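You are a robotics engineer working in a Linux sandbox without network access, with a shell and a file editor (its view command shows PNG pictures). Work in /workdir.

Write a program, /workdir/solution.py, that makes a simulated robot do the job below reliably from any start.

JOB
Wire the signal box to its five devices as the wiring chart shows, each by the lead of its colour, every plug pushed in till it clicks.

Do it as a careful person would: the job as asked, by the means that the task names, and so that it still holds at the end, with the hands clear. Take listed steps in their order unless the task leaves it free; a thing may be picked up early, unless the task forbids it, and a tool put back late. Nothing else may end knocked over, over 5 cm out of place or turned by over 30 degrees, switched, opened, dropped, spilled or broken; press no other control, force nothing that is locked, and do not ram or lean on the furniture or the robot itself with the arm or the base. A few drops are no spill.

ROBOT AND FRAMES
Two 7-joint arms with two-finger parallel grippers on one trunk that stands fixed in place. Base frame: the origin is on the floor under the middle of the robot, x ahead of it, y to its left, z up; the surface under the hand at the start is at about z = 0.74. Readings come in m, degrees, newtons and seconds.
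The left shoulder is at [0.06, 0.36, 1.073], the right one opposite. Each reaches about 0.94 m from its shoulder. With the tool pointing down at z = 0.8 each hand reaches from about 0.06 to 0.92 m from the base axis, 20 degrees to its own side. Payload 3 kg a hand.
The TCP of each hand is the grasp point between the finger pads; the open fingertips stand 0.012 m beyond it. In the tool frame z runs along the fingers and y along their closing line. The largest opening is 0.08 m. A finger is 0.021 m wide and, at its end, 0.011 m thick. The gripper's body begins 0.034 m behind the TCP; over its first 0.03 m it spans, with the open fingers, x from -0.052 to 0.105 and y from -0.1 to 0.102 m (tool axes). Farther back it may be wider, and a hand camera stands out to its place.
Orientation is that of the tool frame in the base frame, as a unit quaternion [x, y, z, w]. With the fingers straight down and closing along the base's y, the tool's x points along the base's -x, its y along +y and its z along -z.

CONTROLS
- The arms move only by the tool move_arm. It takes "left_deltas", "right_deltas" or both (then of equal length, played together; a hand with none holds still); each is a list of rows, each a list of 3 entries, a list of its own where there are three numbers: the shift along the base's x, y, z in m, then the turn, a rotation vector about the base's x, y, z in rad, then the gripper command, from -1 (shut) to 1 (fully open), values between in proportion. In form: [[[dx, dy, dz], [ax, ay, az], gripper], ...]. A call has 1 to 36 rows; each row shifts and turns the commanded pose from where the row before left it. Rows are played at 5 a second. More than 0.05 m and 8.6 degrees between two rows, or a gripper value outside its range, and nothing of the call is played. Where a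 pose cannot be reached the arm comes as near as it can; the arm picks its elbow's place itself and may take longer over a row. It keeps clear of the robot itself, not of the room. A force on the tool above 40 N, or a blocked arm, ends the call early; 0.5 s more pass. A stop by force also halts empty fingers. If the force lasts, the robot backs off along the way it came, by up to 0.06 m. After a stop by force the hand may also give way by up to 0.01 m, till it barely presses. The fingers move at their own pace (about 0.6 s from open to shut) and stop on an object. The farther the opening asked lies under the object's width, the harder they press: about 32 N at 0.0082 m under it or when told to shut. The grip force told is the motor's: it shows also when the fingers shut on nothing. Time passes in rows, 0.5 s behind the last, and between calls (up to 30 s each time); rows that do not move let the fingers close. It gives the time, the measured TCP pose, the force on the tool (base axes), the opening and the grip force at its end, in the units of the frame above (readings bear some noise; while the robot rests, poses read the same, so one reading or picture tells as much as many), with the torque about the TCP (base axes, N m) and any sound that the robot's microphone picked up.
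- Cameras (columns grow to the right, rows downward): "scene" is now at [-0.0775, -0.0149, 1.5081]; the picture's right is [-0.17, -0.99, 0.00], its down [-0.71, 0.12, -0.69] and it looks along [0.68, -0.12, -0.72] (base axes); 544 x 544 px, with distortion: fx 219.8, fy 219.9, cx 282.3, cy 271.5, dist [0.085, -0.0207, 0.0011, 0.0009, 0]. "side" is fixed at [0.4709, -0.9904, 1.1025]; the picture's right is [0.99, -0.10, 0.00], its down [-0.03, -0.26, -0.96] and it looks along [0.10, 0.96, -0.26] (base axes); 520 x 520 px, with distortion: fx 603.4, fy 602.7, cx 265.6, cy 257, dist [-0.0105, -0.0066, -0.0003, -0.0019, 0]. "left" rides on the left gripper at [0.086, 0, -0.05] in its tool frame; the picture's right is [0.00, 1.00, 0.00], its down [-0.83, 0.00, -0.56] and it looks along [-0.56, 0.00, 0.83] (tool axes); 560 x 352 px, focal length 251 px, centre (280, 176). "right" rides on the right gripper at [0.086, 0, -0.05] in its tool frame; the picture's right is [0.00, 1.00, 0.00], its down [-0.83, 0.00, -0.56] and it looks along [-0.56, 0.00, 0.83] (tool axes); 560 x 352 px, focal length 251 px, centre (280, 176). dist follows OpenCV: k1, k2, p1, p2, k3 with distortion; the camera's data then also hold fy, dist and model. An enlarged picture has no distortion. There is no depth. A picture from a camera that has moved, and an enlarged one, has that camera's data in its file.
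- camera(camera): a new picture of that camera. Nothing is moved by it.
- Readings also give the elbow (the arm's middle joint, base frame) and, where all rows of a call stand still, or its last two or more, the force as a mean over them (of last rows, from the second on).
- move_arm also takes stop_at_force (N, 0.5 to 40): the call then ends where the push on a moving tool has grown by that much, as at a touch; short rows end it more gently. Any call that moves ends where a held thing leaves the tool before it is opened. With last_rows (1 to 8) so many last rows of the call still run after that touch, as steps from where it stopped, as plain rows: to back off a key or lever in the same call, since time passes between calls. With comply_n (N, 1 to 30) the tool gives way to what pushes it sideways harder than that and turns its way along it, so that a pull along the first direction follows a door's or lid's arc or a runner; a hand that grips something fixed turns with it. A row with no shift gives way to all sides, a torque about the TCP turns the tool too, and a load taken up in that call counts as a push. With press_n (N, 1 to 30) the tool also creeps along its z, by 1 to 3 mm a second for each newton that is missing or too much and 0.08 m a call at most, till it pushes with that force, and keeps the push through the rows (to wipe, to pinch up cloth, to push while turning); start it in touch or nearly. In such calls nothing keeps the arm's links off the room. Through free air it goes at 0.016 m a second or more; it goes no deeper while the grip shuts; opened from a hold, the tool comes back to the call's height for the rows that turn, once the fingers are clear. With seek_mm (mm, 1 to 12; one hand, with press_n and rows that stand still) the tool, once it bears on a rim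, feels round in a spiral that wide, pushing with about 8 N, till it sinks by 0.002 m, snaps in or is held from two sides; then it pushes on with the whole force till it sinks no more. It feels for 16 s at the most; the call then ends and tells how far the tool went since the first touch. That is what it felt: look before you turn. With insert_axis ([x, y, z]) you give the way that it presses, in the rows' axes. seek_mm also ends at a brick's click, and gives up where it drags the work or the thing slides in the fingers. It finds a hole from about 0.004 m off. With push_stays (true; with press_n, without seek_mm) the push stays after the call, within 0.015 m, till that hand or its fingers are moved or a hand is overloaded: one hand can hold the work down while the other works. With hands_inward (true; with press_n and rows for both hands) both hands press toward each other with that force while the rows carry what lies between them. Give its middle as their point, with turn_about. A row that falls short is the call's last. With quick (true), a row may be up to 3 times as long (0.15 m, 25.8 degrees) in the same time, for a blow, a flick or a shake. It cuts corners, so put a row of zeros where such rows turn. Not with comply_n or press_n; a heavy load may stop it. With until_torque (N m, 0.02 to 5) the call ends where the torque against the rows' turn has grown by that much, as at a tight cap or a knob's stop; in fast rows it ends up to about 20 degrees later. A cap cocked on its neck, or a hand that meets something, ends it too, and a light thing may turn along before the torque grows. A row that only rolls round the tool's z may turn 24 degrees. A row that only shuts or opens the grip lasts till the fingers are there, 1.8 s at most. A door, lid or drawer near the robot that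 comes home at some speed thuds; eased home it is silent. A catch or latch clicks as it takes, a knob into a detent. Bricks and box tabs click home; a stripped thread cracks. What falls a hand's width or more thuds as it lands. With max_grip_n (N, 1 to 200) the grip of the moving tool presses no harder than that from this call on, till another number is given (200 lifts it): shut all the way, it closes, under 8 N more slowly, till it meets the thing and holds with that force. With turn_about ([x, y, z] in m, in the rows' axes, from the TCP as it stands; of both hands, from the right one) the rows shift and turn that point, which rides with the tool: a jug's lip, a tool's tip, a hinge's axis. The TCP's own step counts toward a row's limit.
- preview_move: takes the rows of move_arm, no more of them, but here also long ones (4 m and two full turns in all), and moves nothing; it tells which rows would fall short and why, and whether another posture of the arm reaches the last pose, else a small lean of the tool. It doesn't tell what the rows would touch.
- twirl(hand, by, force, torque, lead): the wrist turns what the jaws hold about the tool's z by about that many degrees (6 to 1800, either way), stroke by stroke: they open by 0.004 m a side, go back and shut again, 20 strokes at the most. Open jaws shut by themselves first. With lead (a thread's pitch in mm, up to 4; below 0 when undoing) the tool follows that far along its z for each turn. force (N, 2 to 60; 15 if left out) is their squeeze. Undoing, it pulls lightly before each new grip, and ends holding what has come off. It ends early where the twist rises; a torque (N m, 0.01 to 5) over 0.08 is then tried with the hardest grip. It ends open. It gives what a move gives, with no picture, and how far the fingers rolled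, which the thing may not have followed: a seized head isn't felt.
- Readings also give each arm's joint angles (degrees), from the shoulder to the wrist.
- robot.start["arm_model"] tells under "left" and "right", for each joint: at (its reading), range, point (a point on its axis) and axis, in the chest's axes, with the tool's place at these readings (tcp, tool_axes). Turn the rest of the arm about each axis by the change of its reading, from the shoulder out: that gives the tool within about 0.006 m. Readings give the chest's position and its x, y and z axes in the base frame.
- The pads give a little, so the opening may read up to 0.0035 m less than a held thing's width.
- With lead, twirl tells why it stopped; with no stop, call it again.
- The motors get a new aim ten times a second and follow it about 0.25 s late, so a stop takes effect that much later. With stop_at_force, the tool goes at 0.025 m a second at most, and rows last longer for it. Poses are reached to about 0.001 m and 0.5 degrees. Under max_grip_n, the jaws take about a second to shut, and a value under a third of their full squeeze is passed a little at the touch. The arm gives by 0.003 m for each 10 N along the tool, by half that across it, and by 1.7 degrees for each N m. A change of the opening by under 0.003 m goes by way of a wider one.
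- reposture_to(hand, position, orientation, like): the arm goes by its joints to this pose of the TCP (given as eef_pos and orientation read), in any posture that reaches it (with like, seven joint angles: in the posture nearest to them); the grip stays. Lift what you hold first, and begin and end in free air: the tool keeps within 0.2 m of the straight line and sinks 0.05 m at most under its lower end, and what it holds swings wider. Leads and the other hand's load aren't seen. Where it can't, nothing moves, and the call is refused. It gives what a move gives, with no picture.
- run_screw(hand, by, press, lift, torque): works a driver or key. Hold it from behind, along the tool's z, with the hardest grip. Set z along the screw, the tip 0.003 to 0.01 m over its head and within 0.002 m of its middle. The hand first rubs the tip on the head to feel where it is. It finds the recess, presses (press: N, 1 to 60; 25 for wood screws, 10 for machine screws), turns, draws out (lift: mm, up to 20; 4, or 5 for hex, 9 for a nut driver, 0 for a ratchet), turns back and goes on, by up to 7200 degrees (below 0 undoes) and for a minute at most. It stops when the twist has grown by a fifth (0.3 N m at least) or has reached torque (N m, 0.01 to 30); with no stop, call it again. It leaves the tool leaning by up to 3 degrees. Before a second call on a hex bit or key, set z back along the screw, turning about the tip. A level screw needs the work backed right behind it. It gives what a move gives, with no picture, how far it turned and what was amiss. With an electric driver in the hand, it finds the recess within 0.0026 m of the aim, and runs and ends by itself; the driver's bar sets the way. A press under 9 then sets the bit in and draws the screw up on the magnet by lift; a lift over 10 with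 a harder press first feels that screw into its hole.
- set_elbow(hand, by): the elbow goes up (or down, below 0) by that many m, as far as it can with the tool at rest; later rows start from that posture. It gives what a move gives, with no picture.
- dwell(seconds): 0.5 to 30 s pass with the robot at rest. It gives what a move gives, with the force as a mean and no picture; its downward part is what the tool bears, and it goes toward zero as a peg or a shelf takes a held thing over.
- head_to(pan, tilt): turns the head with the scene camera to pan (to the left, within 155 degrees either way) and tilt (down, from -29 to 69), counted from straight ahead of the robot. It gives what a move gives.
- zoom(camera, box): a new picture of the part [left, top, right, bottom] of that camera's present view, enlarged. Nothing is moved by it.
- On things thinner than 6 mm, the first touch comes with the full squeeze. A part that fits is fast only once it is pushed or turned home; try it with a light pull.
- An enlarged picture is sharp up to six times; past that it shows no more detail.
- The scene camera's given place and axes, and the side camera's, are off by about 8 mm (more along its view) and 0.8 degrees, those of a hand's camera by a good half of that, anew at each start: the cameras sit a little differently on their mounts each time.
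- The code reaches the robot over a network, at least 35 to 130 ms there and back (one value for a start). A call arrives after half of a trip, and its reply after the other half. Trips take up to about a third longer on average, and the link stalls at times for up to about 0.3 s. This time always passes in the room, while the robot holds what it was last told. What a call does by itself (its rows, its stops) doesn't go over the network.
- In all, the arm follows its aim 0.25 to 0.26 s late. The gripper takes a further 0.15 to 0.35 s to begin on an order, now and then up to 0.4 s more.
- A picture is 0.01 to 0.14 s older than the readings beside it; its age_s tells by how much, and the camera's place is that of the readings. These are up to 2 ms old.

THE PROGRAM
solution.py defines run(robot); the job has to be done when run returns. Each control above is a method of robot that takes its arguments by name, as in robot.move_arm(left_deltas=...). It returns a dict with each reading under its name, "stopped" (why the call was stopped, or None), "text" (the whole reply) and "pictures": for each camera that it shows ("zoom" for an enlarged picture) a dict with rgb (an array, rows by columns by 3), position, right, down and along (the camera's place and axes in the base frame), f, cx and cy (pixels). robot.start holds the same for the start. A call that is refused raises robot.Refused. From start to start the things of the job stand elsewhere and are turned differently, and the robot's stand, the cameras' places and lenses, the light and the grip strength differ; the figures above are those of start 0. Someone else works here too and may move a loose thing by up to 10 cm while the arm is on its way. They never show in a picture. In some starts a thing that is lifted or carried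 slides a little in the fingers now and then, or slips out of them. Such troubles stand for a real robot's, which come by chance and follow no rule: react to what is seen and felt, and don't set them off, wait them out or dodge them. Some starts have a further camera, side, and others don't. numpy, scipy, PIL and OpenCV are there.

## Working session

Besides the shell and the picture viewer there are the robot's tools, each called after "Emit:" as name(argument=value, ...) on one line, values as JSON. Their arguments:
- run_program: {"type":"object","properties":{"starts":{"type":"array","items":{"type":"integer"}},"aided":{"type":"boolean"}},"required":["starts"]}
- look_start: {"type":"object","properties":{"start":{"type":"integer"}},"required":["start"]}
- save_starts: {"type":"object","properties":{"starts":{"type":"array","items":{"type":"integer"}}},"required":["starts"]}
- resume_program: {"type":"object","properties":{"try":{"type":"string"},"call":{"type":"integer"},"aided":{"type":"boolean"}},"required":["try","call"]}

Start 0 reads:
clock: 0.0
left_eef_pos: [0.541, 0.2253, 1.1214]
left_orientation: [0.0, 1.0, 0.0, 0.0]
left_wrist_force: [-0.1, -0.2, 1.0]
left_ft_torque: [0.01, -0.02, -0.01]
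left_gripper_width: 0.0801
left_finger_force: 0.1
left_joint angles: [9.1, -10.3, 6.2, 122.7, 1.2, 67.6, 14.7]
left_elbow: [0.0829, 0.3491, 1.3992]
right_eef_pos: [0.5436, -0.235, 1.1071]
right_orientation: [0.0, 1.0, 0.0, 0.0]
right_wrist_force: [0.8, -0.6, 0.3]
right_ft_torque: [0.01, 0.0, 0.01]
right_gripper_width: 0.0801
right_finger_force: 0.1
right_joint angles: [8.8, -9.8, 5.4, 124.3, 1.0, 65.5, 13.7]
right_elbow: [0.0877, -0.349, 1.3984]
chest position: [-0.0, -0.0, 1.0728]
chest axes: [[1.0, 0.0, 0.0], [0.0, 1.0, 0.0], [0.0, 0.0, 1.0]]
head pan, tilt: [-9.8, 46.0]
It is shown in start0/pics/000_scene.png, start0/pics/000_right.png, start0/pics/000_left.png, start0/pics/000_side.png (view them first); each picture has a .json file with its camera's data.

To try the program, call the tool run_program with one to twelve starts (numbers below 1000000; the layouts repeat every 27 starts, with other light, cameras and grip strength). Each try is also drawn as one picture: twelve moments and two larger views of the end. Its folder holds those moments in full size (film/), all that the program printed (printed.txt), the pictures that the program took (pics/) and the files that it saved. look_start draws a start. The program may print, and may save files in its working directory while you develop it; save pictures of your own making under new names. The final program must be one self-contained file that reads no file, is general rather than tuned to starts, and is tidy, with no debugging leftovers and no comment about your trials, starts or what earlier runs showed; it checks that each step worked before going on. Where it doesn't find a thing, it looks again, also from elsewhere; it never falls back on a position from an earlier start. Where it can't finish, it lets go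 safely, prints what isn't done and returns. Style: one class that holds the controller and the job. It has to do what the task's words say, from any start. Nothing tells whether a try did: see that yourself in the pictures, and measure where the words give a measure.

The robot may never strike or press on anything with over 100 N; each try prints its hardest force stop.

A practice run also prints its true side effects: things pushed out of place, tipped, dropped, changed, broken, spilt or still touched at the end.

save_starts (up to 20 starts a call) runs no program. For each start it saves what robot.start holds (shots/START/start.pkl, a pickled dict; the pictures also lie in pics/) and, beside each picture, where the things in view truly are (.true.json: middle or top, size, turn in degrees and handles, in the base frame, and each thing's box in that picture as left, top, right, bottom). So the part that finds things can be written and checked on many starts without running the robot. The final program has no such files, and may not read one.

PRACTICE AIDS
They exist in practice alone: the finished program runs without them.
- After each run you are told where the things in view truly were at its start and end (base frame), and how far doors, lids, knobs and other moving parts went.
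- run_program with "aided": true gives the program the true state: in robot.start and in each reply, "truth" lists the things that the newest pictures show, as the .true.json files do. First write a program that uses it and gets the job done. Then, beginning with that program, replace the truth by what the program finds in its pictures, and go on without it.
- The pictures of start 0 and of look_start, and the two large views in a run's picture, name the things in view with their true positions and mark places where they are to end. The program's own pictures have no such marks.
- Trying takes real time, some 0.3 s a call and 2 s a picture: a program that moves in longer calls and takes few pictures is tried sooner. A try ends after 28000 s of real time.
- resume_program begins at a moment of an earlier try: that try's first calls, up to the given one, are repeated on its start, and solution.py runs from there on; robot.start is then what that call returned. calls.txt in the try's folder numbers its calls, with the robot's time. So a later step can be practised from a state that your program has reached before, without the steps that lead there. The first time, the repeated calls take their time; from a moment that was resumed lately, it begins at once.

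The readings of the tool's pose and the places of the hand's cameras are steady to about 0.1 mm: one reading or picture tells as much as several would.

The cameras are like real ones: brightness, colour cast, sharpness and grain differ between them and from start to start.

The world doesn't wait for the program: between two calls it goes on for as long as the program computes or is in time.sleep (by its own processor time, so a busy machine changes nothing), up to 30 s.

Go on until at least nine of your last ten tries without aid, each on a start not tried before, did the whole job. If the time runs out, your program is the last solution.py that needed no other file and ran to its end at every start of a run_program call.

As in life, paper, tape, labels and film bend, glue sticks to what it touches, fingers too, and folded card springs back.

```bash
cd /workdir; ls -laR . | head -50; cat start0/pics/*.json; nproc; free -g; python3 -c "import numpy, scipy, cv2, PIL; print(numpy.__version__, scipy.__version__, cv2.__version__, PIL.__version__)"; python3 --version
```

```text
.:
total 16
drwxr-xr-x  4 agent agent 4096 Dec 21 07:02 .
drwxr-xr-x 22 root  root  4096 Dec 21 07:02 ..
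drwxr-xr-x  2 agent agent 4096 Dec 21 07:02 pics
drwxr-xr-x  3 agent agent 4096 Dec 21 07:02 start0

./pics:
total 8
drwxr-xr-x 2 agent agent 4096 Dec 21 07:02 .
drwxr-xr-x 4 agent agent 4096 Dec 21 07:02 ..

./start0:
total 12
drwxr-xr-x 3 agent agent 4096 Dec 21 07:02 .
drwxr-xr-x 4 agent agent 4096 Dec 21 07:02 ..
drwxr-xr-x 2 agent agent 4096 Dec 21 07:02 pics

./start0/pics:
total 1304
drwxr-xr-x 2 agent agent   4096 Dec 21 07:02 .
drwxr-xr-x 3 agent agent   4096 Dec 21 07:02 ..
-rw-r--r-- 1 agent agent    195 Jan  1  1970 000_left.json
-rw-r--r-- 1 agent agent 255318 Jan  1  1970 000_left.png
-rw-r--r-- 1 agent agent    195 Jan  1  1970 000_right.json
-rw-r--r-- 1 agent agent 277820 Jan  1  1970 000_right.png
-rw-r--r-- 1 agent agent    278 Jan  1  1970 000_scene.json
-rw-r--r-- 1 agent agent 397907 Jan  1  1970 000_scene.png
-rw-r--r-- 1 agent agent    279 Jan  1  1970 000_side.json
-rw-r--r-- 1 agent agent 370066 Jan  1  1970 000_side.png
{"position": [0.4543, 0.2245, 1.1727], "right": [0.0003, 1.0, 0.0004], "down": [0.8276, -0.0003, 0.5613], "along": [0.5613, 0.0002, -0.8276], "f": 251.1, "cx": 280.0, "cy": 176.0, "age_s": 0.053}{"position": [0.458, -0.2357, 1.1562], "right": [0.0003, 1.0, 0.0004], "down": [0.8275, -0.0005, 0.5614], "along": [0.5614, 0.0002, -0.8275], "f": 251.1, "cx": 280.0, "cy": 176.0, "age_s": 0.024}{"position": [-0.0775, -0.0149, 1.5081], "right": [-0.1697, -0.9855, 0.0], "down": [-0.7088, 0.1221, -0.6947], "along": [0.6846, -0.1179, -0.7193], "f": 219.8, "cx": 282.3, "cy": 271.5, "fy": 219.9, "dist": [0.085, -0.0207, 0.0011, 0.0009, 0], "model": "radial", "age_s": 0.031}{"position": [0.4709, -0.9904, 1.1025], "right": [0.9948, -0.1014, 0.0], "down": [-0.0269, -0.2635, -0.9643], "along": [0.0978, 0.9593, -0.2649], "f": 603.4, "cx": 265.6, "cy":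 257.0, "fy": 602.7, "dist": [-0.0105, -0.0066, -0.0003, -0.0019, 0], "model": "radial", "age_s": 0.04}2
               total        used        free      shared  buff/cache   available
Mem:               3           0           3           0           0           3
Swap:              0           0           0
2.3.5 1.16.1 4.12.0 12.3.0
Python 3.13.15
```

View /workdir/start0/pics/000_scene.png

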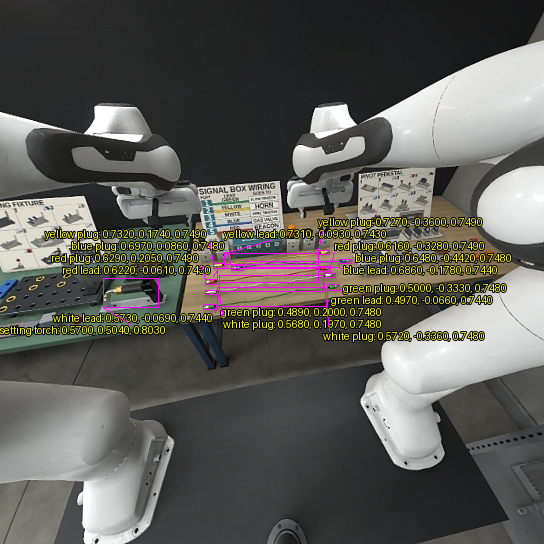

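View /workdir/start0/pics/000_right.png

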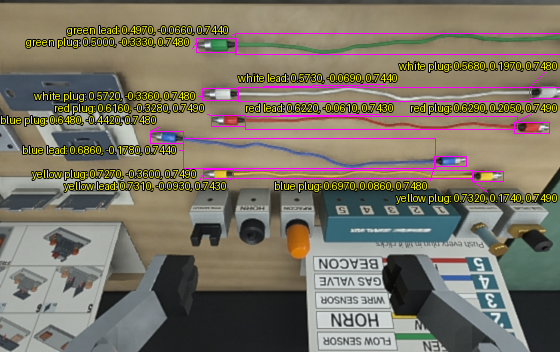

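View /workdir/start0/pics/000_left.png

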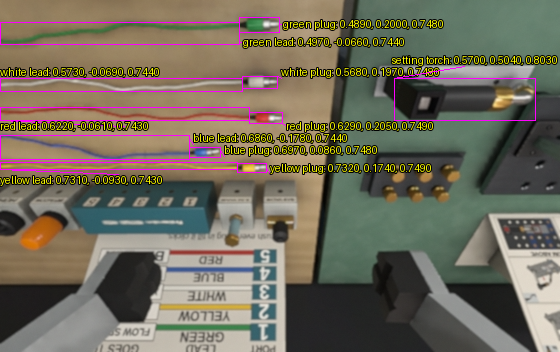

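View /workdir/start0/pics/000_side.png

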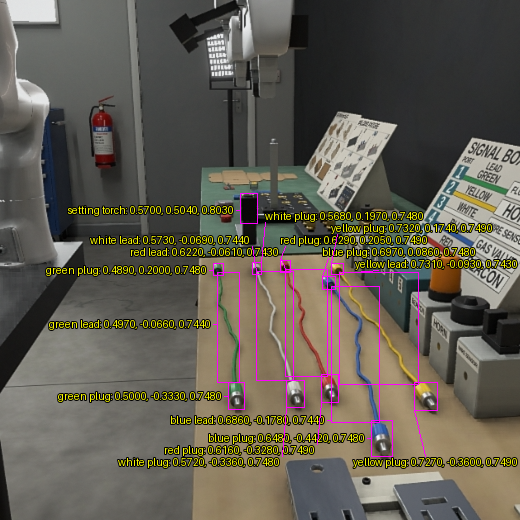

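Emit:
save_starts(starts=[0,1,2,3,4,5,6,7,8,9,10,11,12,13])

```text
shots/0: start.pkl, pics/000_scene.true.json, pics/000_right.true.json, pics/000_left.true.json, pics/000_side.true.json
shots/1: start.pkl, pics/000_scene.true.json, pics/000_right.true.json, pics/000_left.true.json, pics/000_side.true.json
shots/2: start.pkl, pics/000_scene.true.json, pics/000_right.true.json, pics/000_left.true.json, pics/000_side.true.json
shots/3: start.pkl, pics/000_scene.true.json, pics/000_right.true.json, pics/000_left.true.json, pics/000_side.true.json
shots/4: start.pkl, pics/000_scene.true.json, pics/000_right.true.json, pics/000_left.true.json, pics/000_side.true.json
shots/5: start.pkl, pics/000_scene.true.json, pics/000_right.true.json, pics/000_left.true.json, pics/000_side.true.json
shots/6: start.pkl, pics/000_scene.true.json, pics/000_right.true.json, pics/000_left.true.json, pics/000_side.true.json
shots/7: start.pkl, pics/000_scene.true.json, pics/000_right.true.json, pics/000_left.true.json, pics/000_side.true.json
shots/8: start.pkl, pics/000_scene.true.json, pics/000_right.true.json, pics/000_left.true.json, pics/000_side.true.json
shots/9: start.pkl, pics/000_scene.true.json, pics/000_right.true.json, pics/000_left.true.json, pics/000_side.true.json
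shots/10: start.pkl, pics/000_scene.true.json, pics/000_right.true.json, pics/000_left.true.json, pics/000_side.true.json
shots/11: start.pkl, pics/000_scene.true.json, pics/000_right.true.json, pics/000_left.true.json, pics/000_side.true.json
shots/12: start.pkl, pics/000_scene.true.json, pics/000_right.true.json, pics/000_left.true.json, pics/000_side.true.json
shots/13: start.pkl, pics/000_scene.true.json, pics/000_right.true.json, pics/000_left.true.json, pics/000_side.true.json
```

Emit:
save_starts(starts=[14,15,16,17,18,19,20,21,22,23,24,25,26])

```text
shots/14: start.pkl, pics/000_scene.true.json, pics/000_right.true.json, pics/000_left.true.json, pics/000_side.true.json
shots/15: start.pkl, pics/000_scene.true.json, pics/000_right.true.json, pics/000_left.true.json, pics/000_side.true.json
shots/16: start.pkl, pics/000_scene.true.json, pics/000_right.true.json, pics/000_left.true.json, pics/000_side.true.json
shots/17: start.pkl, pics/000_scene.true.json, pics/000_right.true.json, pics/000_left.true.json, pics/000_side.true.json
shots/18: start.pkl, pics/000_scene.true.json, pics/000_right.true.json, pics/000_left.true.json, pics/000_side.true.json
shots/19: start.pkl, pics/000_scene.true.json, pics/000_right.true.json, pics/000_left.true.json, pics/000_side.true.json
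shots/20: start.pkl, pics/000_scene.true.json, pics/000_right.true.json, pics/000_left.true.json, pics/000_side.true.json
shots/21: start.pkl, pics/000_scene.true.json, pics/000_right.true.json, pics/000_left.true.json, pics/000_side.true.json
shots/22: start.pkl, pics/000_scene.true.json, pics/000_right.true.json, pics/000_left.true.json, pics/000_side.true.json
shots/23: start.pkl, pics/000_scene.true.json, pics/000_right.true.json, pics/000_left.true.json, pics/000_side.true.json
shots/24: start.pkl, pics/000_scene.true.json, pics/000_right.true.json, pics/000_left.true.json, pics/000_side.true.json
shots/25: start.pkl, pics/000_scene.true.json, pics/000_right.true.json, pics/000_left.true.json, pics/000_side.true.json
shots/26: start.pkl, pics/000_scene.true.json, pics/000_right.true.json, pics/000_left.true.json, pics/000_side.true.json
```

```bash
cd /workdir; ls shots/0 shots/0/pics; python3 -c "
import pickle, json
d=pickle.load(open('shots/0/start.pkl','rb'))
for k,v in d.items():
    if k=='pictures':
        for c,p in v.items(): print(c,{kk:(vv.shape if hasattr(vv,'shape') else vv) for kk,vv in p.items()})
    else: print(k,':',v)
"; cat shots/0/pics/000_right.true.json
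```

```text
shots/0:
pics
start.pkl

shots/0/pics:
000_left.json
000_left.png
000_left.true.json
000_right.json
000_right.png
000_right.true.json
000_scene.json
000_scene.png
000_scene.true.json
000_side.json
000_side.png
000_side.true.json
stopped : None
text : clock: 0.0
left_eef_pos: [0.541, 0.2253, 1.1214]
left_orientation: [0.0, 1.0, 0.0, 0.0]
left_wrist_force: [-0.1, -0.2, 1.0]
left_ft_torque: [0.01, -0.02, -0.01]
left_gripper_width: 0.0801
left_finger_force: 0.1
left_joint angles: [9.1, -10.3, 6.2, 122.7, 1.2, 67.6, 14.7]
left_elbow: [0.0829, 0.3491, 1.3992]
right_eef_pos: [0.5436, -0.235, 1.1071]
right_orientation: [0.0, 1.0, 0.0, 0.0]
right_wrist_force: [0.8, -0.6, 0.3]
right_ft_torque: [0.01, 0.0, 0.01]
right_gripper_width: 0.0801
right_finger_force: 0.1
right_joint angles: [8.8, -9.8, 5.4, 124.3, 1.0, 65.5, 13.7]
right_elbow: [0.0877, -0.349, 1.3984]
chest position: [-0.0, -0.0, 1.0728]
chest axes: [[1.0, 0.0, 0.0], [0.0, 1.0, 0.0], [0.0, 0.0, 1.0]]
head pan, tilt: [-9.8, 46.0]
clock : 0.0
left_eef_pos : [0.541, 0.2253, 1.1214]
left_orientation : [0.0, 1.0, 0.0, 0.0]
left_wrist_force : [-0.1, -0.2, 1.0]
left_ft_torque : [0.01, -0.02, -0.01]
left_gripper_width : 0.0801
left_finger_force : 0.1
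left_joint angles : [9.1, -10.3, 6.2, 122.7, 1.2, 67.6, 14.7]
left_elbow : [0.0829, 0.3491, 1.3992]
right_eef_pos : [0.5436, -0.235, 1.1071]
right_orientation : [0.0, 1.0, 0.0, 0.0]
right_wrist_force : [0.8, -0.6, 0.3]
right_ft_torque : [0.01, 0.0, 0.01]
right_gripper_width : 0.0801
right_finger_force : 0.1
right_joint angles : [8.8, -9.8, 5.4, 124.3, 1.0, 65.5, 13.7]
right_elbow : [0.0877, -0.349, 1.3984]
chest position : [-0.0, -0.0, 1.0728]
chest axes : [[1.0, 0.0, 0.0], [0.0, 1.0, 0.0], [0.0, 0.0, 1.0]]
head pan, tilt : [-9.8, 46.0]
scene {'position': (3,), 'right': (3,), 'down': (3,), 'along': (3,), 'f': 219.8, 'cx': 282.3, 'cy': 271.5, 'fy': 219.9, 'dist': (5,), 'model': 'radial', 'age_s': 0.031, 'rgb': (544, 544, 3)}
right {'position': (3,), 'right': (3,), 'down': (3,), 'along': (3,), 'f': 251.1, 'cx': 280.0, 'cy': 176.0, 'age_s': 0.024, 'rgb': (352, 560, 3)}
left {'position': (3,), 'right': (3,), 'down': (3,), 'along': (3,), 'f': 251.1, 'cx': 280.0, 'cy': 176.0, 'age_s': 0.053, 'rgb': (352, 560, 3)}
side {'position': (3,), 'right': (3,), 'down': (3,), 'along': (3,), 'f': 603.4, 'cx': 265.6, 'cy': 257.0, 'fy': 602.7, 'dist': (5,), 'model': 'radial', 'age_s': 0.04, 'rgb': (520, 520, 3)}
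arm_model : {'left': {'at': [9.08, -10.29, 6.17, 122.65, 1.19, 67.58, 14.7], 'range': [[-164.0, 164.0], [-99.0, 99.0], [-164.0, 164.0], [6.0, 174.0], [-164.0, 164.0], [-33.0, 179.0], [-209.0, 119.0]], 'point': [[0.06, 0.36, 0.0], [0.06, 0.36, 0.0], [0.0043, 0.3689, 0.3109], [0.0826, 0.3474, 0.3256], [0.4559, 0.2477, 0.2554], [0.4559, 0.2477, 0.2554], [0.541, 0.2253, 0.1484]], 'axis': [[0.0, 0.0, -1.0], [0.1578, 0.9875, 0.0], [0.1764, -0.0282, -0.9839], [0.2614, 0.965, 0.0192], [-0.8941, 0.2346, 0.3814], [0.2538, 0.9673, -0.0001], [0.0001, 0.0, 1.0]], 'slides': [False, False, False, False, False, False, False], 'tcp': [0.541, 0.2253, 0.0484], 'tool_axes': [[-1.0, 0.0, 0.0001], [0.0, 1.0, 0.0], [-0.0001, 0.0, -1.0]]}, 'right': {'at': [8.83, -9.75, 5.37, 124.26, 1.0, 65.45, 13.71], 'range': [[-164.0, 164.0], [-99.0, 99.0], [-164.0, 164.0], [6.0, 174.0], [-164.0, 164.0], [-33.0, 179.0], [-209.0, 119.0]], 'point': [[0.06, -0.36, 0.0], [0.06, -0.36, 0.0], [0.0071, -0.3682, 0.3114], [0.0859, -0.3482, 0.3253], [0.4582, -0.2558, 0.2409], [0.4582, -0.2558, 0.2409], [0.5437, -0.235, 0.1339]], 'axis': [[0.0, 0.0, 1.0], [-0.1535, 0.9882, 0.0], [-0.1674, -0.026, 0.9856], [-0.244, 0.9696, -0.0159], [0.8837, 0.2156, -0.4154], [-0.237, 0.9715, 0.0], [0.0, 0.0, -1.0]], 'slides': [False, False, False, False, False, False, False], 'tcp': [0.5437, -0.235, 0.0339], 'tool_axes': [[-1.0, 0.0, 0.0], [0.0, 1.0, 0.0], [0.0, 0.0, -1.0]]}}
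{"time_s": 0.0, "things": [{"name": "blue lead", "centre": [0.686, -0.178, 0.744], "corners": [[0.652, -0.416, 0.748], [0.652, -0.416, 0.748], [0.699, 0.059, 0.748], [0.699, 0.059, 0.748]], "top_z": 0.748, "box": [183, 138, 435, 168]}, {"name": "blue plug", "centre": [0.697, 0.086, 0.748], "size": [0.018, 0.018, 0.057], "yaw": 4.0, "tilt": 90, "foot_top_z": [0.737, 0.76], "box": [434, 156, 466, 166]}, {"name": "blue plug", "centre": [0.648, -0.442, 0.748], "size": [0.018, 0.018, 0.057], "yaw": 172.0, "tilt": 90, "foot_top_z": [0.737, 0.76], "box": [150, 131, 183, 143]}, {"name": "green lead", "centre": [0.497, -0.066, 0.744], "corners": [[0.489, 0.174, 0.748], [0.5, -0.306, 0.748], [0.5, -0.306, 0.748], [0.489, 0.174, 0.748]], "top_z": 0.748, "box": [235, 33, 560, 54]}, {"name": "green plug", "centre": [0.489, 0.2, 0.748], "size": [0.018, 0.018, 0.057], "yaw": 1.0, "tilt": 90, "foot_top_z": [0.737, 0.76]}, {"name": "green plug", "centre": [0.5, -0.333, 0.748], "size": [0.018, 0.018, 0.057], "yaw": -179.0, "tilt": 90, "foot_top_z": [0.737, 0.76], "box": [196, 38, 236, 52]}, {"name": "red lead", "centre": [0.622, -0.061, 0.743], "corners": [[0.616, -0.301, 0.749], [0.616, -0.301, 0.749], [0.628, 0.178, 0.749], [0.628, 0.178, 0.749]], "top_z": 0.749, "box": [245, 116, 517, 129]}, {"name": "red plug", "centre": [0.629, 0.205, 0.749], "size": [0.018, 0.018, 0.057], "yaw": 179.0, "tilt": 90, "foot_top_z": [0.74, 0.758], "box": [514, 122, 549, 133]}, {"name": "red plug", "centre": [0.616, -0.328, 0.749], "size": [0.018, 0.018, 0.057], "yaw": 179.0, "tilt": 90, "foot_top_z": [0.74, 0.758], "box": [211, 115, 245, 126]}, {"name": "yellow lead", "centre": [0.731, -0.093, 0.743], "corners": [[0.733, 0.147, 0.749], [0.727, -0.333, 0.749], [0.727, -0.333, 0.749], [0.733, 0.147, 0.749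]], "top_z": 0.749, "box": [233, 170, 473, 178]}, {"name": "yellow plug", "centre": [0.732, 0.174, 0.749], "size": [0.018, 0.018, 0.057], "yaw": -177.0, "tilt": 90, "foot_top_z": [0.74, 0.758], "box": [472, 171, 503, 181]}, {"name": "yellow plug", "centre": [0.727, -0.36, 0.749], "size": [0.018, 0.018, 0.057], "yaw": -1.0, "tilt": 90, "foot_top_z": [0.74, 0.758], "box": [203, 169, 233, 178]}, {"name": "white lead", "centre": [0.573, -0.069, 0.744], "corners": [[0.568, 0.171, 0.748], [0.571, -0.309, 0.748], [0.571, -0.309, 0.748], [0.568, 0.171, 0.748]], "top_z": 0.748, "box": [238, 87, 531, 101]}, {"name": "white plug", "centre": [0.568, 0.197, 0.748], "size": [0.018, 0.018, 0.057], "yaw": 0.0, "tilt": 90, "foot_top_z": [0.737, 0.76], "box": [529, 87, 560, 98]}, {"name": "white plug", "centre": [0.572, -0.336, 0.748], "size": [0.018, 0.018, 0.057], "yaw": -180.0, "tilt": 90, "foot_top_z": [0.737, 0.76], "box": [202, 88, 238, 100]}, {"name": "setting torch", "centre": [0.57, 0.504, 0.803], "size": [0.214, 0.038, 0.115], "yaw": -90.0, "tilt": 0, "foot_top_z": [0.745, 0.861]}]}
```

```bash
cd /workdir; mkdir -p tmp; cat > mont.py <<'E'
import sys, cv2, numpy as np
def mont(ims, cols, out, labels=None, scale=1):
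    ims=[cv2.resize(i,None,fx=scale,fy=scale,interpolation=cv2.INTER_AREA if scale<1 else cv2.INTER_CUBIC) for i in ims]
    h=max(i.shape[0] for i in ims); w=max(i.shape[1] for i in ims)
    rows=(len(ims)+cols-1)//cols
    M=np.zeros((rows*h,cols*w,3),np.uint8)
    for k,i in enumerate(ims):
        r,c=divmod(k,cols); M[r*h:r*h+i.shape[0],c*w:c*w+i.shape[1]]=i
        if labels: cv2.putText(M,str(labels[k]),(c*w+4,r*h+18),0,0.6,(0,255,255),2)
    cv2.imwrite(out,M)
if __name__=='__main__':
    out=sys.argv[1]; cols=int(sys.argv[2]); sc=float(sys.argv[3]); fs=sys.argv[4:]
    mont([cv2.imread(f) for f in fs],cols,out,[f.split('/')[-1][:-4] for f in fs],sc)
E
python3 -c "
from mont import *
ims=[cv2.imread(f'shots/{s}/pics/000_scene.png')[130:370,110:430] for s in range(27)]
mont(ims[:12],4,'tmp/a.png',list(range(12)),1.4)
mont(ims[12:],4,'tmp/b.png',list(range(12,27)),1.4)
import pickle
for s in range(27):
    d=pickle.load(open(f'shots/{s}/start.pkl','rb'))
    print(s,d['left_eef_pos'],d['right_eef_pos'],d['chest position'],d['head pan, tilt'],list(d['pictures']),d['pictures']['scene']['f'],d['pictures']['left']['f'], d['pictures']['left']['rgb'].shape)
"
```

```text
0 [0.541, 0.2253, 1.1214] [0.5436, -0.235, 1.1071] [-0.0, -0.0, 1.0728] [-9.8, 46.0] ['scene', 'right', 'left', 'side'] 219.8 251.1 (352, 560, 3)
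1 [0.5738, 0.2605, 1.0987] [0.6319, -0.2495, 1.0752] [-0.0, -0.0001, 1.0729] [1.9, 44.2] ['scene', 'right', 'left', 'side'] 217.4 251.1 (352, 560, 3)
2 [0.5617, 0.1345, 1.0538] [0.4935, -0.3219, 1.0594] [-0.0, 0.0001, 1.0731] [-7.6, 47.1] ['scene', 'right', 'left', 'side'] 276.2 251.1 (352, 560, 3)
3 [0.5127, 0.2804, 1.0904] [0.6443, -0.2115, 1.0825] [-0.0001, 0.0001, 1.0729] [2.7, 54.1] ['scene', 'right', 'left', 'side'] 246.7 251.1 (352, 560, 3)
4 [0.5442, 0.3349, 1.0552] [0.5705, -0.1558, 1.0619] [-0.0, -0.0002, 1.073] [3.1, 39.7] ['scene', 'right', 'left', 'side'] 232.8 251.1 (352, 560, 3)
5 [0.4553, 0.2521, 1.0323] [0.5854, -0.1586, 1.1089] [-0.0001, 0.0002, 1.0731] [4.6, 44.5] ['scene', 'right', 'left', 'side'] 248.9 251.1 (352, 560, 3)
6 [0.5758, 0.2956, 1.1206] [0.6114, -0.272, 1.0256] [0.0001, -0.0001, 1.073] [1.7, 50.2] ['scene', 'right', 'left', 'side'] 221.9 251.1 (352, 560, 3)
7 [0.5156, 0.1429, 1.0489] [0.5769, -0.302, 1.0496] [0.0001, 0.0001, 1.0729] [-8.6, 46.7] ['scene', 'right', 'left', 'side'] 243.2 251.1 (352, 560, 3)
8 [0.4086, 0.0386, 1.0989] [0.4498, -0.3816, 1.0739] [-0.0001, -0.0, 1.0732] [-10.0, 49.1] ['scene', 'right', 'left', 'side'] 270.0 251.1 (352, 560, 3)
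9 [0.6511, 0.131, 1.1085] [0.4686, -0.2596, 1.0758] [-0.0001, -0.0, 1.0728] [-2.0, 48.4] ['scene', 'right', 'left', 'side'] 254.4 251.1 (352, 560, 3)
10 [0.6654, 0.2049, 1.0782] [0.4836, -0.2355, 1.0767] [-0.0001, 0.0, 1.0731] [-2.4, 48.4] ['scene', 'right', 'left', 'side'] 241.3 251.1 (352, 560, 3)
11 [0.6642, 0.1651, 1.047] [0.531, -0.4338, 1.0414] [-0.0001, -0.0001, 1.073] [-8.7, 39.6] ['scene', 'right', 'left', 'side'] 215.5 251.1 (352, 560, 3)
12 [0.6274, 0.3054, 1.113] [0.5476, -0.1961, 1.0809] [0.0001, -0.0001, 1.0731] [4.3, 40.0] ['scene', 'right', 'left', 'side'] 270.3 251.1 (352, 560, 3)
13 [0.5293, 0.1019, 1.0366] [0.4946, -0.2448, 1.0925] [0.0001, 0.0, 1.073] [-2.1, 49.5] ['scene', 'right', 'left', 'side'] 263.1 251.1 (352, 560, 3)
14 [0.4822, 0.0535, 1.0204] [0.5153, -0.3747, 1.0871] [-0.0001, 0.0, 1.0727] [-9.6, 50.0] ['scene', 'right', 'left', 'side'] 240.3 251.1 (352, 560, 3)
15 [0.595, 0.2232, 1.0692] [0.5283, -0.2329, 1.0289] [-0.0001, 0.0001, 1.0732] [2.8, 45.8] ['scene', 'right', 'left', 'side'] 206.9 251.1 (352, 560, 3)
16 [0.643, 0.2629, 1.0419] [0.508, -0.2283, 1.0233] [-0.0001, 0.0001, 1.073] [-8.6, 54.1] ['scene', 'right', 'left', 'side'] 218.4 251.1 (352, 560, 3)
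17 [0.6025, 0.2125, 1.026] [0.4714, -0.2068, 1.113] [-0.0001, -0.0002, 1.073] [-0.2, 37.6] ['scene', 'right', 'left', 'side'] 254.2 251.1 (352, 560, 3)
18 [0.5502, 0.2048, 1.049] [0.6427, -0.2499, 1.0156] [-0.0001, 0.0, 1.073] [-4.1, 51.2] ['scene', 'right', 'left', 'side'] 272.6 251.1 (352, 560, 3)
19 [0.4632, 0.2618, 1.0938] [0.6502, -0.2419, 1.116] [0.0001, -0.0001, 1.0729] [-1.7, 36.7] ['scene', 'right', 'left', 'side'] 257.8 251.1 (352, 560, 3)
20 [0.4824, 0.2513, 1.1189] [0.6384, -0.2643, 1.0836] [0.0001, 0.0002, 1.0731] [6.8, 54.3] ['scene', 'right', 'left', 'side'] 270.9 251.1 (352, 560, 3)
21 [0.4738, 0.2405, 1.1158] [0.5926, -0.2884, 1.104] [-0.0001, -0.0, 1.0728] [-0.4, 55.8] ['scene', 'right', 'left', 'side'] 272.6 251.1 (352, 560, 3)
22 [0.6244, 0.1455, 1.0657] [0.5053, -0.2849, 1.0538] [-0.0, -0.0001, 1.073] [-6.9, 46.9] ['scene', 'right', 'left', 'side'] 250.7 251.1 (352, 560, 3)
23 [0.5252, 0.2679, 1.0494] [0.5868, -0.2638, 1.1042] [-0.0002, -0.0, 1.0729] [-5.9, 41.9] ['scene', 'right', 'left', 'side'] 272.7 251.1 (352, 560, 3)
24 [0.6241, 0.198, 1.0987] [0.5369, -0.3811, 1.0155] [-0.0, 0.0, 1.0731] [-7.5, 45.9] ['scene', 'right', 'left', 'side'] 238.4 251.1 (352, 560, 3)
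25 [0.4949, 0.1376, 1.0341] [0.4776, -0.24, 1.0769] [-0.0002, 0.0001, 1.0731] [-10.1, 48.5] ['scene', 'right', 'left', 'side'] 223.0 251.1 (352, 560, 3)
26 [0.5775, 0.2658, 1.1185] [0.6297, -0.2442, 1.0754] [-0.0002, 0.0, 1.073] [-2.0, 47.6] ['scene', 'right', 'left', 'side'] 204.8 251.1 (352, 560, 3)
```

View /workdir/tmp/a.png

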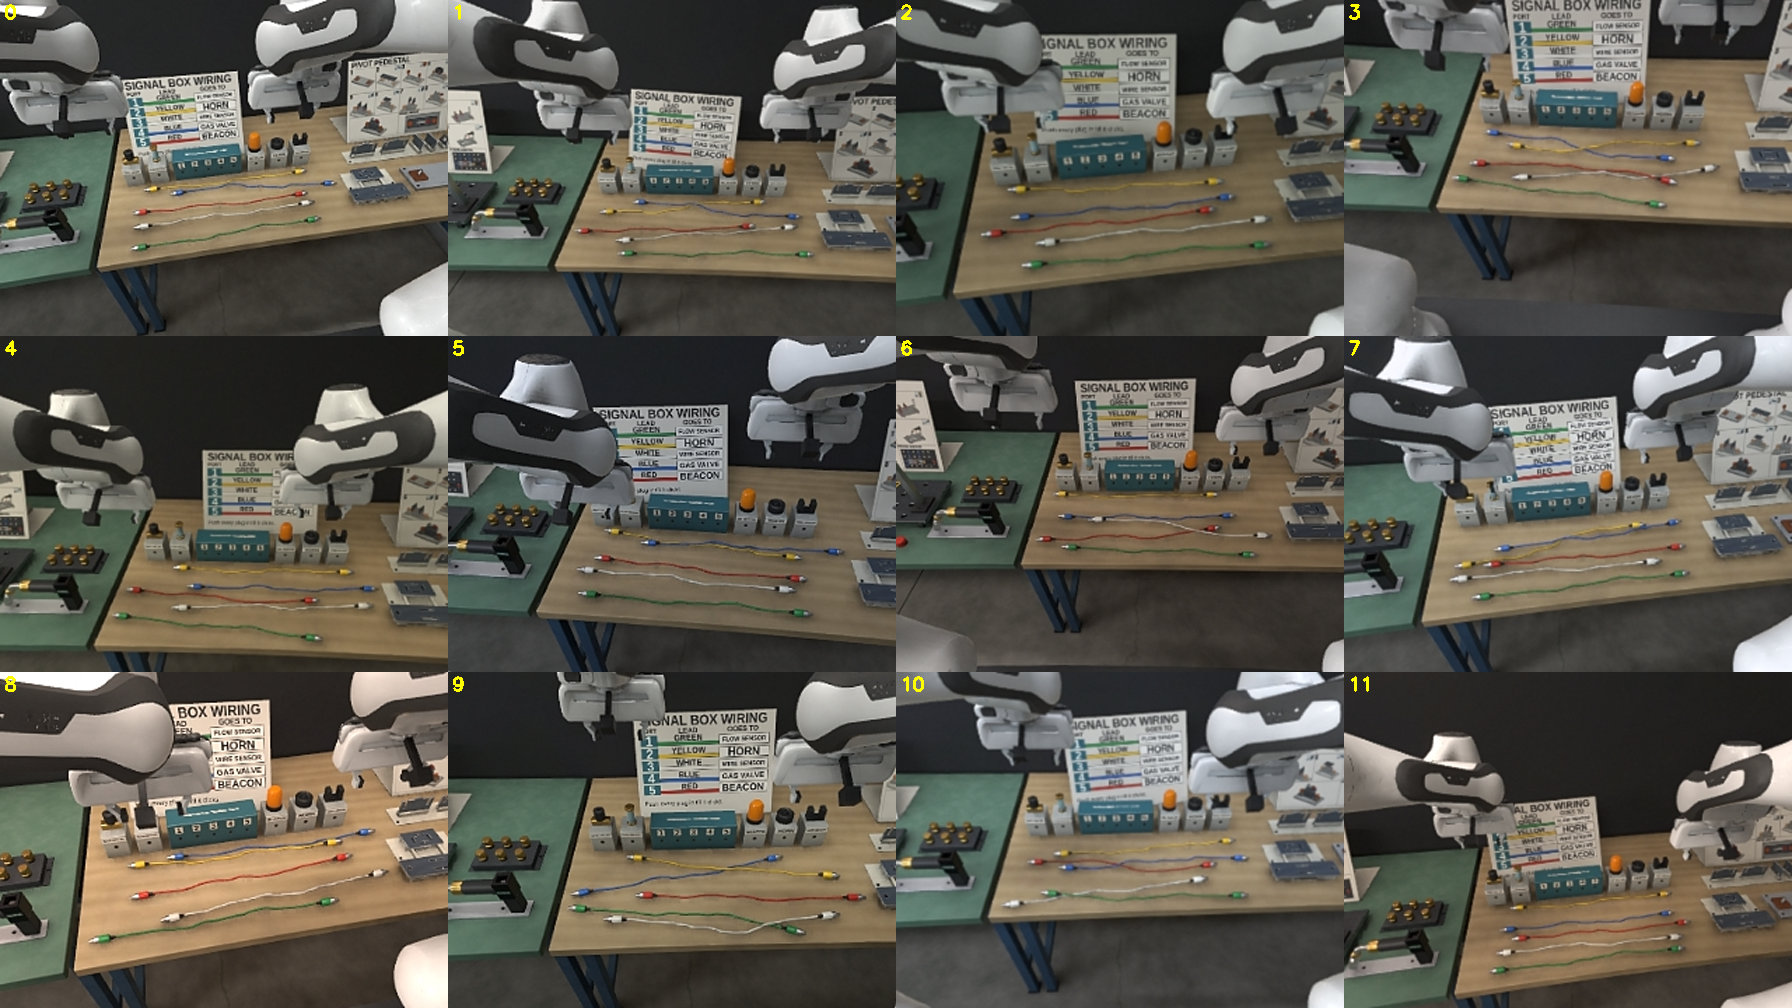

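View /workdir/tmp/b.png

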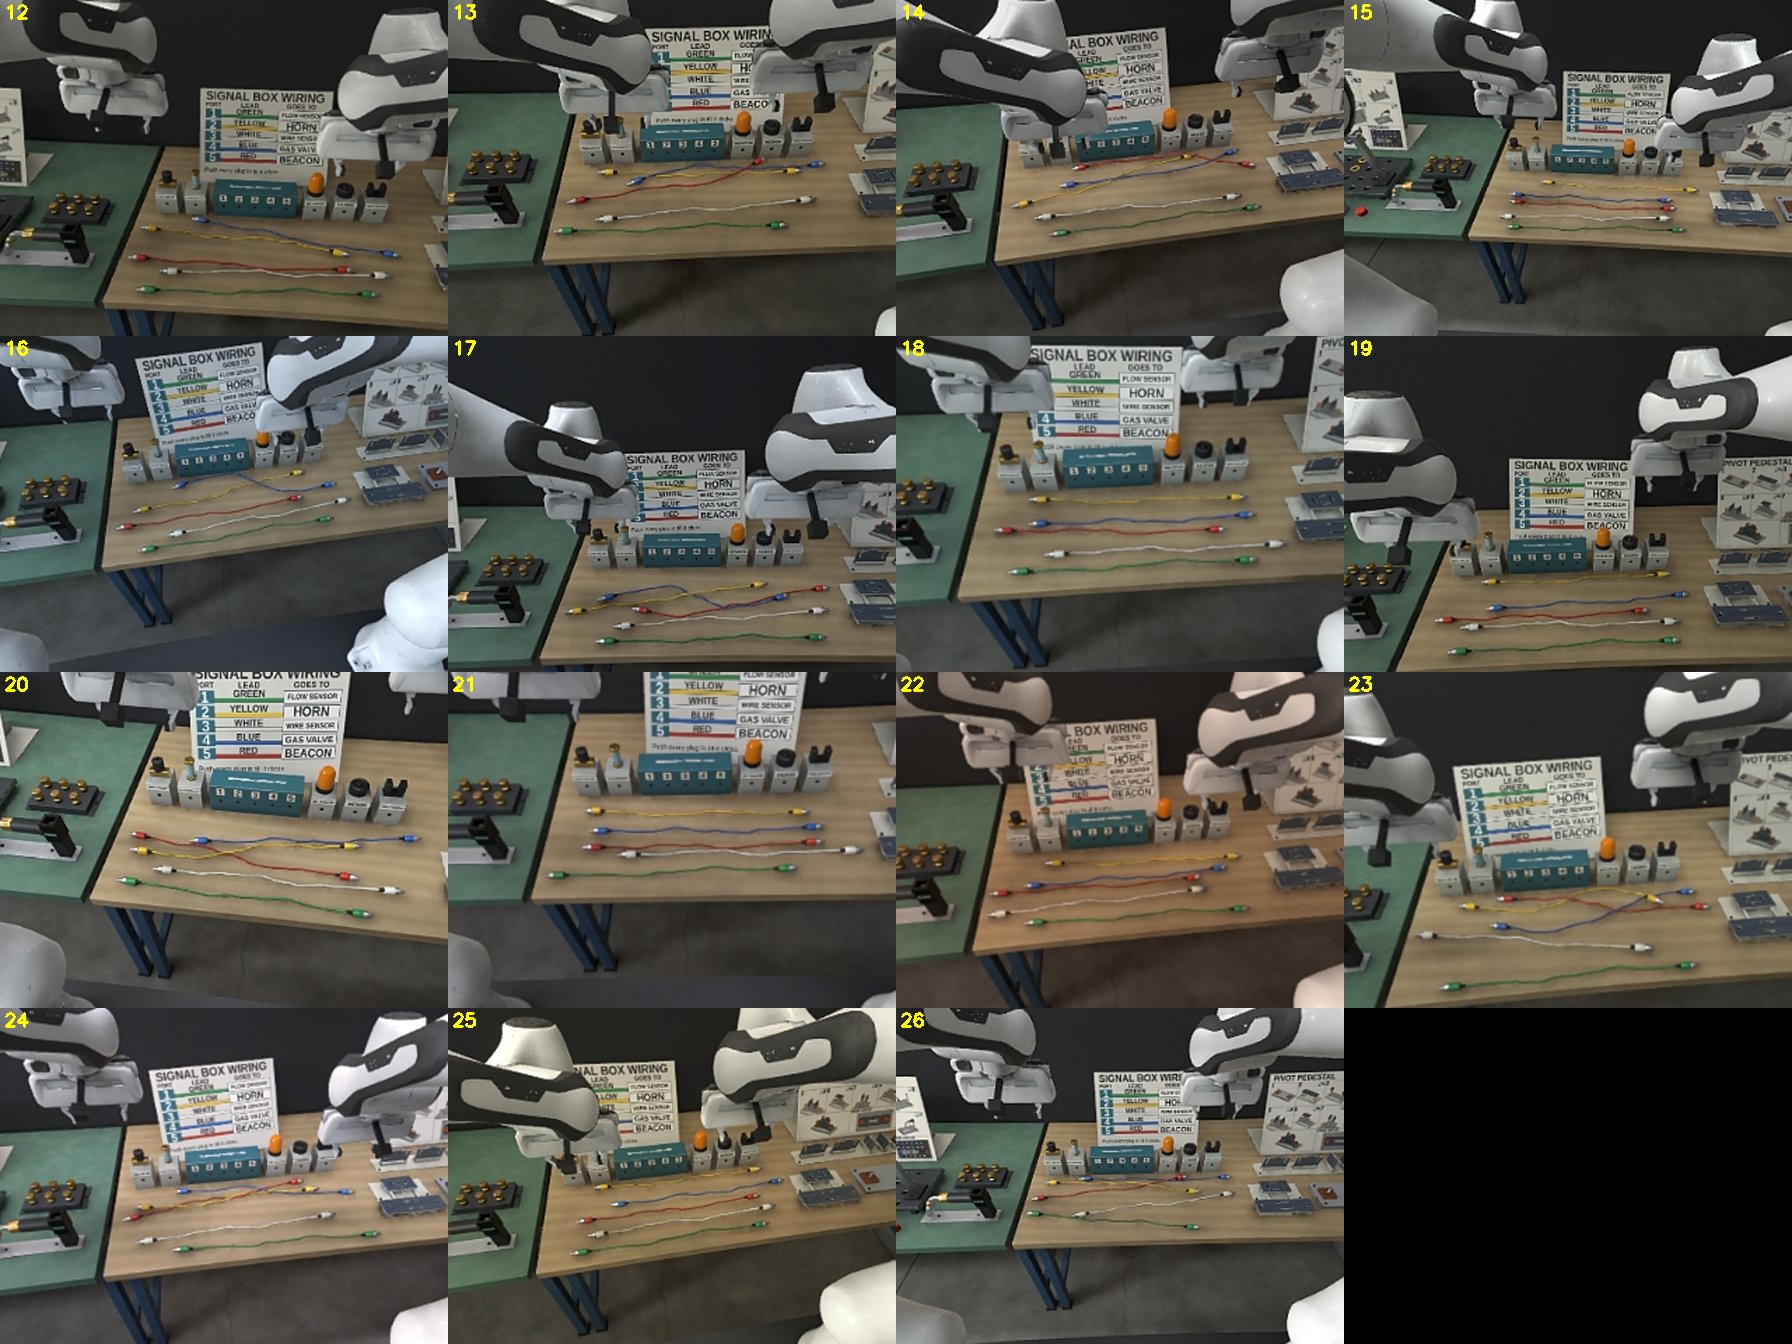

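```bash
cd /workdir; python3 -c "
import json,glob
for s in range(27):
    T={}
    for f in glob.glob(f'shots/{s}/pics/*.true.json'):
        for t in json.load(open(f))['things']:
            T[(t['name'],tuple(t['centre']))]=t
    print(s,' '.join(f\"{k[0].split()[0][:1]}({k[1][0]:.3f},{k[1][1]:.3f},{k[1][2]:.3f})\" for k in sorted(T) if 'plug' in k[0]), set(k[0] for k in T if 'plug' not in k[0] and 'lead' not in k[0]))
"
```

```text
0 b(0.648,-0.442,0.748) b(0.697,0.086,0.748) g(0.489,0.200,0.748) g(0.500,-0.333,0.748) r(0.616,-0.328,0.749) r(0.629,0.205,0.749) w(0.568,0.197,0.748) w(0.572,-0.336,0.748) y(0.727,-0.360,0.749) y(0.732,0.174,0.749) {'setting torch'}
1 b(0.665,-0.321,0.748) b(0.717,0.207,0.748) g(0.493,0.212,0.748) g(0.509,-0.321,0.748) r(0.577,0.369,0.749) r(0.615,-0.162,0.749) w(0.544,0.231,0.748) w(0.617,-0.297,0.748) y(0.666,0.311,0.749) y(0.730,-0.214,0.749) {'short top plate'}
2 b(0.590,-0.348,0.749) b(0.590,0.185,0.749) g(0.429,-0.384,0.748) g(0.443,0.148,0.748) r(0.546,0.248,0.749) r(0.553,-0.285,0.749) w(0.502,0.120,0.748) w(0.505,-0.413,0.748) y(0.651,-0.333,0.749) y(0.688,0.199,0.749) {'long foot plate'}
3 b(0.596,-0.198,0.749) b(0.672,0.324,0.749) g(0.432,-0.158,0.748) g(0.490,0.372,0.748) r(0.513,-0.194,0.748) r(0.548,0.336,0.748) w(0.504,0.210,0.748) w(0.564,-0.317,0.748) y(0.624,0.246,0.748) y(0.660,-0.279,0.748) {'setting torch'}
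4 b(0.600,0.178,0.749) b(0.611,-0.355,0.749) g(0.433,-0.159,0.748) g(0.487,0.372,0.748) r(0.558,-0.170,0.748) r(0.581,0.362,0.748) w(0.519,0.209,0.748) w(0.545,-0.323,0.748) y(0.678,-0.298,0.749) y(0.679,0.235,0.749) {'setting torch'}
5 b(0.650,0.175,0.748) b(0.664,-0.359,0.748) g(0.445,-0.233,0.748) g(0.456,0.300,0.748) r(0.553,-0.238,0.749) r(0.578,0.294,0.749) w(0.514,-0.204,0.748) w(0.533,0.328,0.748) y(0.630,-0.237,0.749) y(0.688,0.293,0.749) {'setting torch'}
6 b(0.634,0.260,0.749) b(0.642,-0.273,0.749) g(0.483,-0.305,0.748) g(0.506,0.227,0.748) r(0.537,0.312,0.748) r(0.585,-0.216,0.748) w(0.557,-0.365,0.748) w(0.622,0.159,0.748) y(0.742,-0.233,0.749) y(0.743,0.300,0.749) {'setting torch'}
7 b(0.605,0.125,0.748) b(0.644,-0.407,0.748) g(0.444,0.173,0.748) g(0.446,-0.360,0.748) r(0.543,-0.383,0.749) r(0.548,0.150,0.749) w(0.499,-0.297,0.748) w(0.511,0.236,0.748) y(0.558,0.230,0.748) y(0.647,-0.290,0.748) {'setting torch'}
8 b(0.625,-0.506,0.748) b(0.632,0.027,0.748) g(0.412,0.212,0.748) g(0.413,-0.321,0.748) r(0.517,0.123,0.749) r(0.545,-0.409,0.749) w(0.437,0.054,0.748) w(0.475,-0.478,0.748) y(0.604,-0.403,0.749) y(0.621,0.130,0.749) {'long foot plate'}
9 b(0.511,0.268,0.749) b(0.617,-0.254,0.749) g(0.379,-0.258,0.748) g(0.460,0.267,0.748) r(0.473,-0.432,0.749) r(0.496,0.100,0.749) w(0.420,-0.353,0.748) w(0.425,0.173,0.748) y(0.550,-0.392,0.748) y(0.633,0.135,0.748) {'wiring chart'}
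10 b(0.613,0.170,0.748) b(0.631,-0.361,0.748) g(0.486,-0.321,0.748) g(0.516,0.210,0.748) r(0.606,-0.258,0.748) r(0.641,0.267,0.748) w(0.485,0.308,0.748) w(0.549,-0.221,0.748) y(0.674,0.192,0.749) y(0.709,-0.340,0.749) {'setting torch'}
11 b(0.586,-0.399,0.749) b(0.593,0.134,0.749) g(0.444,-0.378,0.748) g(0.447,0.155,0.748) r(0.540,-0.438,0.749) r(0.551,0.095,0.749) w(0.487,-0.393,0.748) w(0.504,0.140,0.748) y(0.679,-0.426,0.749) y(0.685,0.107,0.749) {'long foot plate'}
12 b(0.641,-0.348,0.749) b(0.737,0.177,0.749) g(0.483,0.268,0.748) g(0.507,-0.265,0.748) r(0.578,-0.217,0.748) r(0.582,0.316,0.748) w(0.542,0.225,0.748) w(0.567,-0.307,0.748) y(0.635,-0.215,0.748) y(0.692,0.314,0.748) {'setting torch'}
13 b(0.636,0.105,0.749) b(0.676,-0.418,0.748) g(0.465,-0.259,0.748) g(0.475,0.274,0.748) r(0.574,0.256,0.748) r(0.700,-0.255,0.749) w(0.507,0.177,0.748) w(0.546,-0.355,0.748) y(0.654,-0.344,0.749) y(0.677,0.189,0.749) {'setting torch'}
14 b(0.622,0.077,0.748) b(0.681,-0.450,0.748) g(0.450,0.105,0.748) g(0.451,-0.428,0.748) r(0.618,-0.478,0.748) r(0.689,0.040,0.748) w(0.499,-0.387,0.748) w(0.511,0.145,0.748) y(0.568,0.210,0.748) y(0.686,-0.308,0.748) {'long foot plate'}
15 b(0.633,0.297,0.749) b(0.635,-0.236,0.749) g(0.486,0.275,0.748) g(0.504,-0.258,0.748) r(0.596,-0.242,0.749) r(0.596,0.290,0.749) w(0.529,0.309,0.748) w(0.551,-0.223,0.748) y(0.692,-0.337,0.749) y(0.704,0.196,0.749) {'long foot plate'}
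16 b(0.595,-0.401,0.748) b(0.675,0.091,0.748) g(0.434,0.190,0.748) g(0.457,-0.342,0.748) r(0.526,0.256,0.749) r(0.555,-0.276,0.749) w(0.476,0.110,0.748) w(0.520,-0.421,0.748) y(0.587,0.211,0.748) y(0.669,-0.314,0.748) {'gold locating pin'}
17 b(0.632,-0.266,0.748) b(0.638,0.236,0.748) g(0.489,0.209,0.748) g(0.496,-0.324,0.748) r(0.588,0.131,0.748) r(0.665,-0.389,0.748) w(0.536,0.174,0.748) w(0.582,-0.357,0.748) y(0.590,0.314,0.748) y(0.683,-0.212,0.748) {'setting torch'}
18 b(0.535,-0.330,0.749) b(0.543,0.203,0.749) g(0.396,-0.299,0.748) g(0.401,0.234,0.748) r(0.492,-0.245,0.749) r(0.527,0.287,0.749) w(0.437,-0.380,0.748) w(0.444,0.153,0.748) y(0.597,-0.322,0.749) y(0.628,0.210,0.749) {'short top plate'}
19 b(0.624,0.210,0.749) b(0.654,-0.322,0.749) g(0.488,0.279,0.748) g(0.497,-0.254,0.748) r(0.589,0.338,0.749) r(0.597,-0.195,0.749) w(0.558,-0.269,0.748) w(0.562,0.264,0.748) y(0.729,0.243,0.749) y(0.740,-0.289,0.749) {'setting torch'}
20 b(0.548,0.197,0.749) b(0.620,-0.331,0.749) g(0.381,-0.194,0.748) g(0.402,0.339,0.748) r(0.480,-0.170,0.749) r(0.546,0.357,0.749) w(0.446,0.265,0.748) w(0.452,-0.268,0.748) y(0.497,0.338,0.748) y(0.577,-0.182,0.748) {'short top plate'}
21 b(0.540,-0.298,0.749) b(0.540,0.234,0.749) g(0.406,0.319,0.748) g(0.416,-0.214,0.748) r(0.487,0.243,0.749) r(0.492,-0.290,0.749) w(0.464,0.157,0.748) w(0.466,-0.376,0.748) y(0.591,-0.273,0.749) y(0.608,0.259,0.749) {'setting torch'}
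22 b(0.580,0.188,0.749) b(0.589,-0.345,0.749) g(0.439,-0.359,0.748) g(0.456,0.173,0.748) r(0.560,-0.260,0.749) r(0.562,0.273,0.749) w(0.493,0.269,0.748) w(0.516,-0.263,0.748) y(0.630,-0.399,0.749) y(0.660,0.133,0.749) {'wiring chart'}
23 b(0.589,0.142,0.748) b(0.667,-0.370,0.748) g(0.427,0.235,0.748) g(0.430,-0.298,0.748) r(0.606,-0.390,0.748) r(0.686,0.132,0.748) w(0.489,-0.204,0.748) w(0.581,0.321,0.748) y(0.645,-0.273,0.749) y(0.667,0.229,0.749) {'setting torch'}
24 b(0.657,-0.463,0.748) b(0.732,0.060,0.748) g(0.482,-0.469,0.748) g(0.501,0.063,0.748) r(0.637,0.208,0.748) r(0.727,-0.314,0.748) w(0.543,0.163,0.748) w(0.569,-0.370,0.748) y(0.677,0.178,0.748) y(0.685,-0.352,0.748) {'setting torch'}
25 b(0.605,0.089,0.749) b(0.618,-0.444,0.749) g(0.442,0.201,0.748) g(0.450,-0.332,0.748) r(0.555,0.191,0.749) r(0.564,-0.342,0.749) w(0.497,0.155,0.748) w(0.513,-0.378,0.748) y(0.687,-0.390,0.749) y(0.691,0.143,0.749) {'setting torch'}
26 b(0.731,-0.372,0.748) b(0.737,0.161,0.748) g(0.492,-0.208,0.748) g(0.568,0.320,0.748) r(0.640,0.317,0.748) r(0.735,-0.207,0.748) w(0.558,0.164,0.749) w(0.640,-0.362,0.748) y(0.658,-0.241,0.748) y(0.721,0.286,0.748) {'setting torch'}
```

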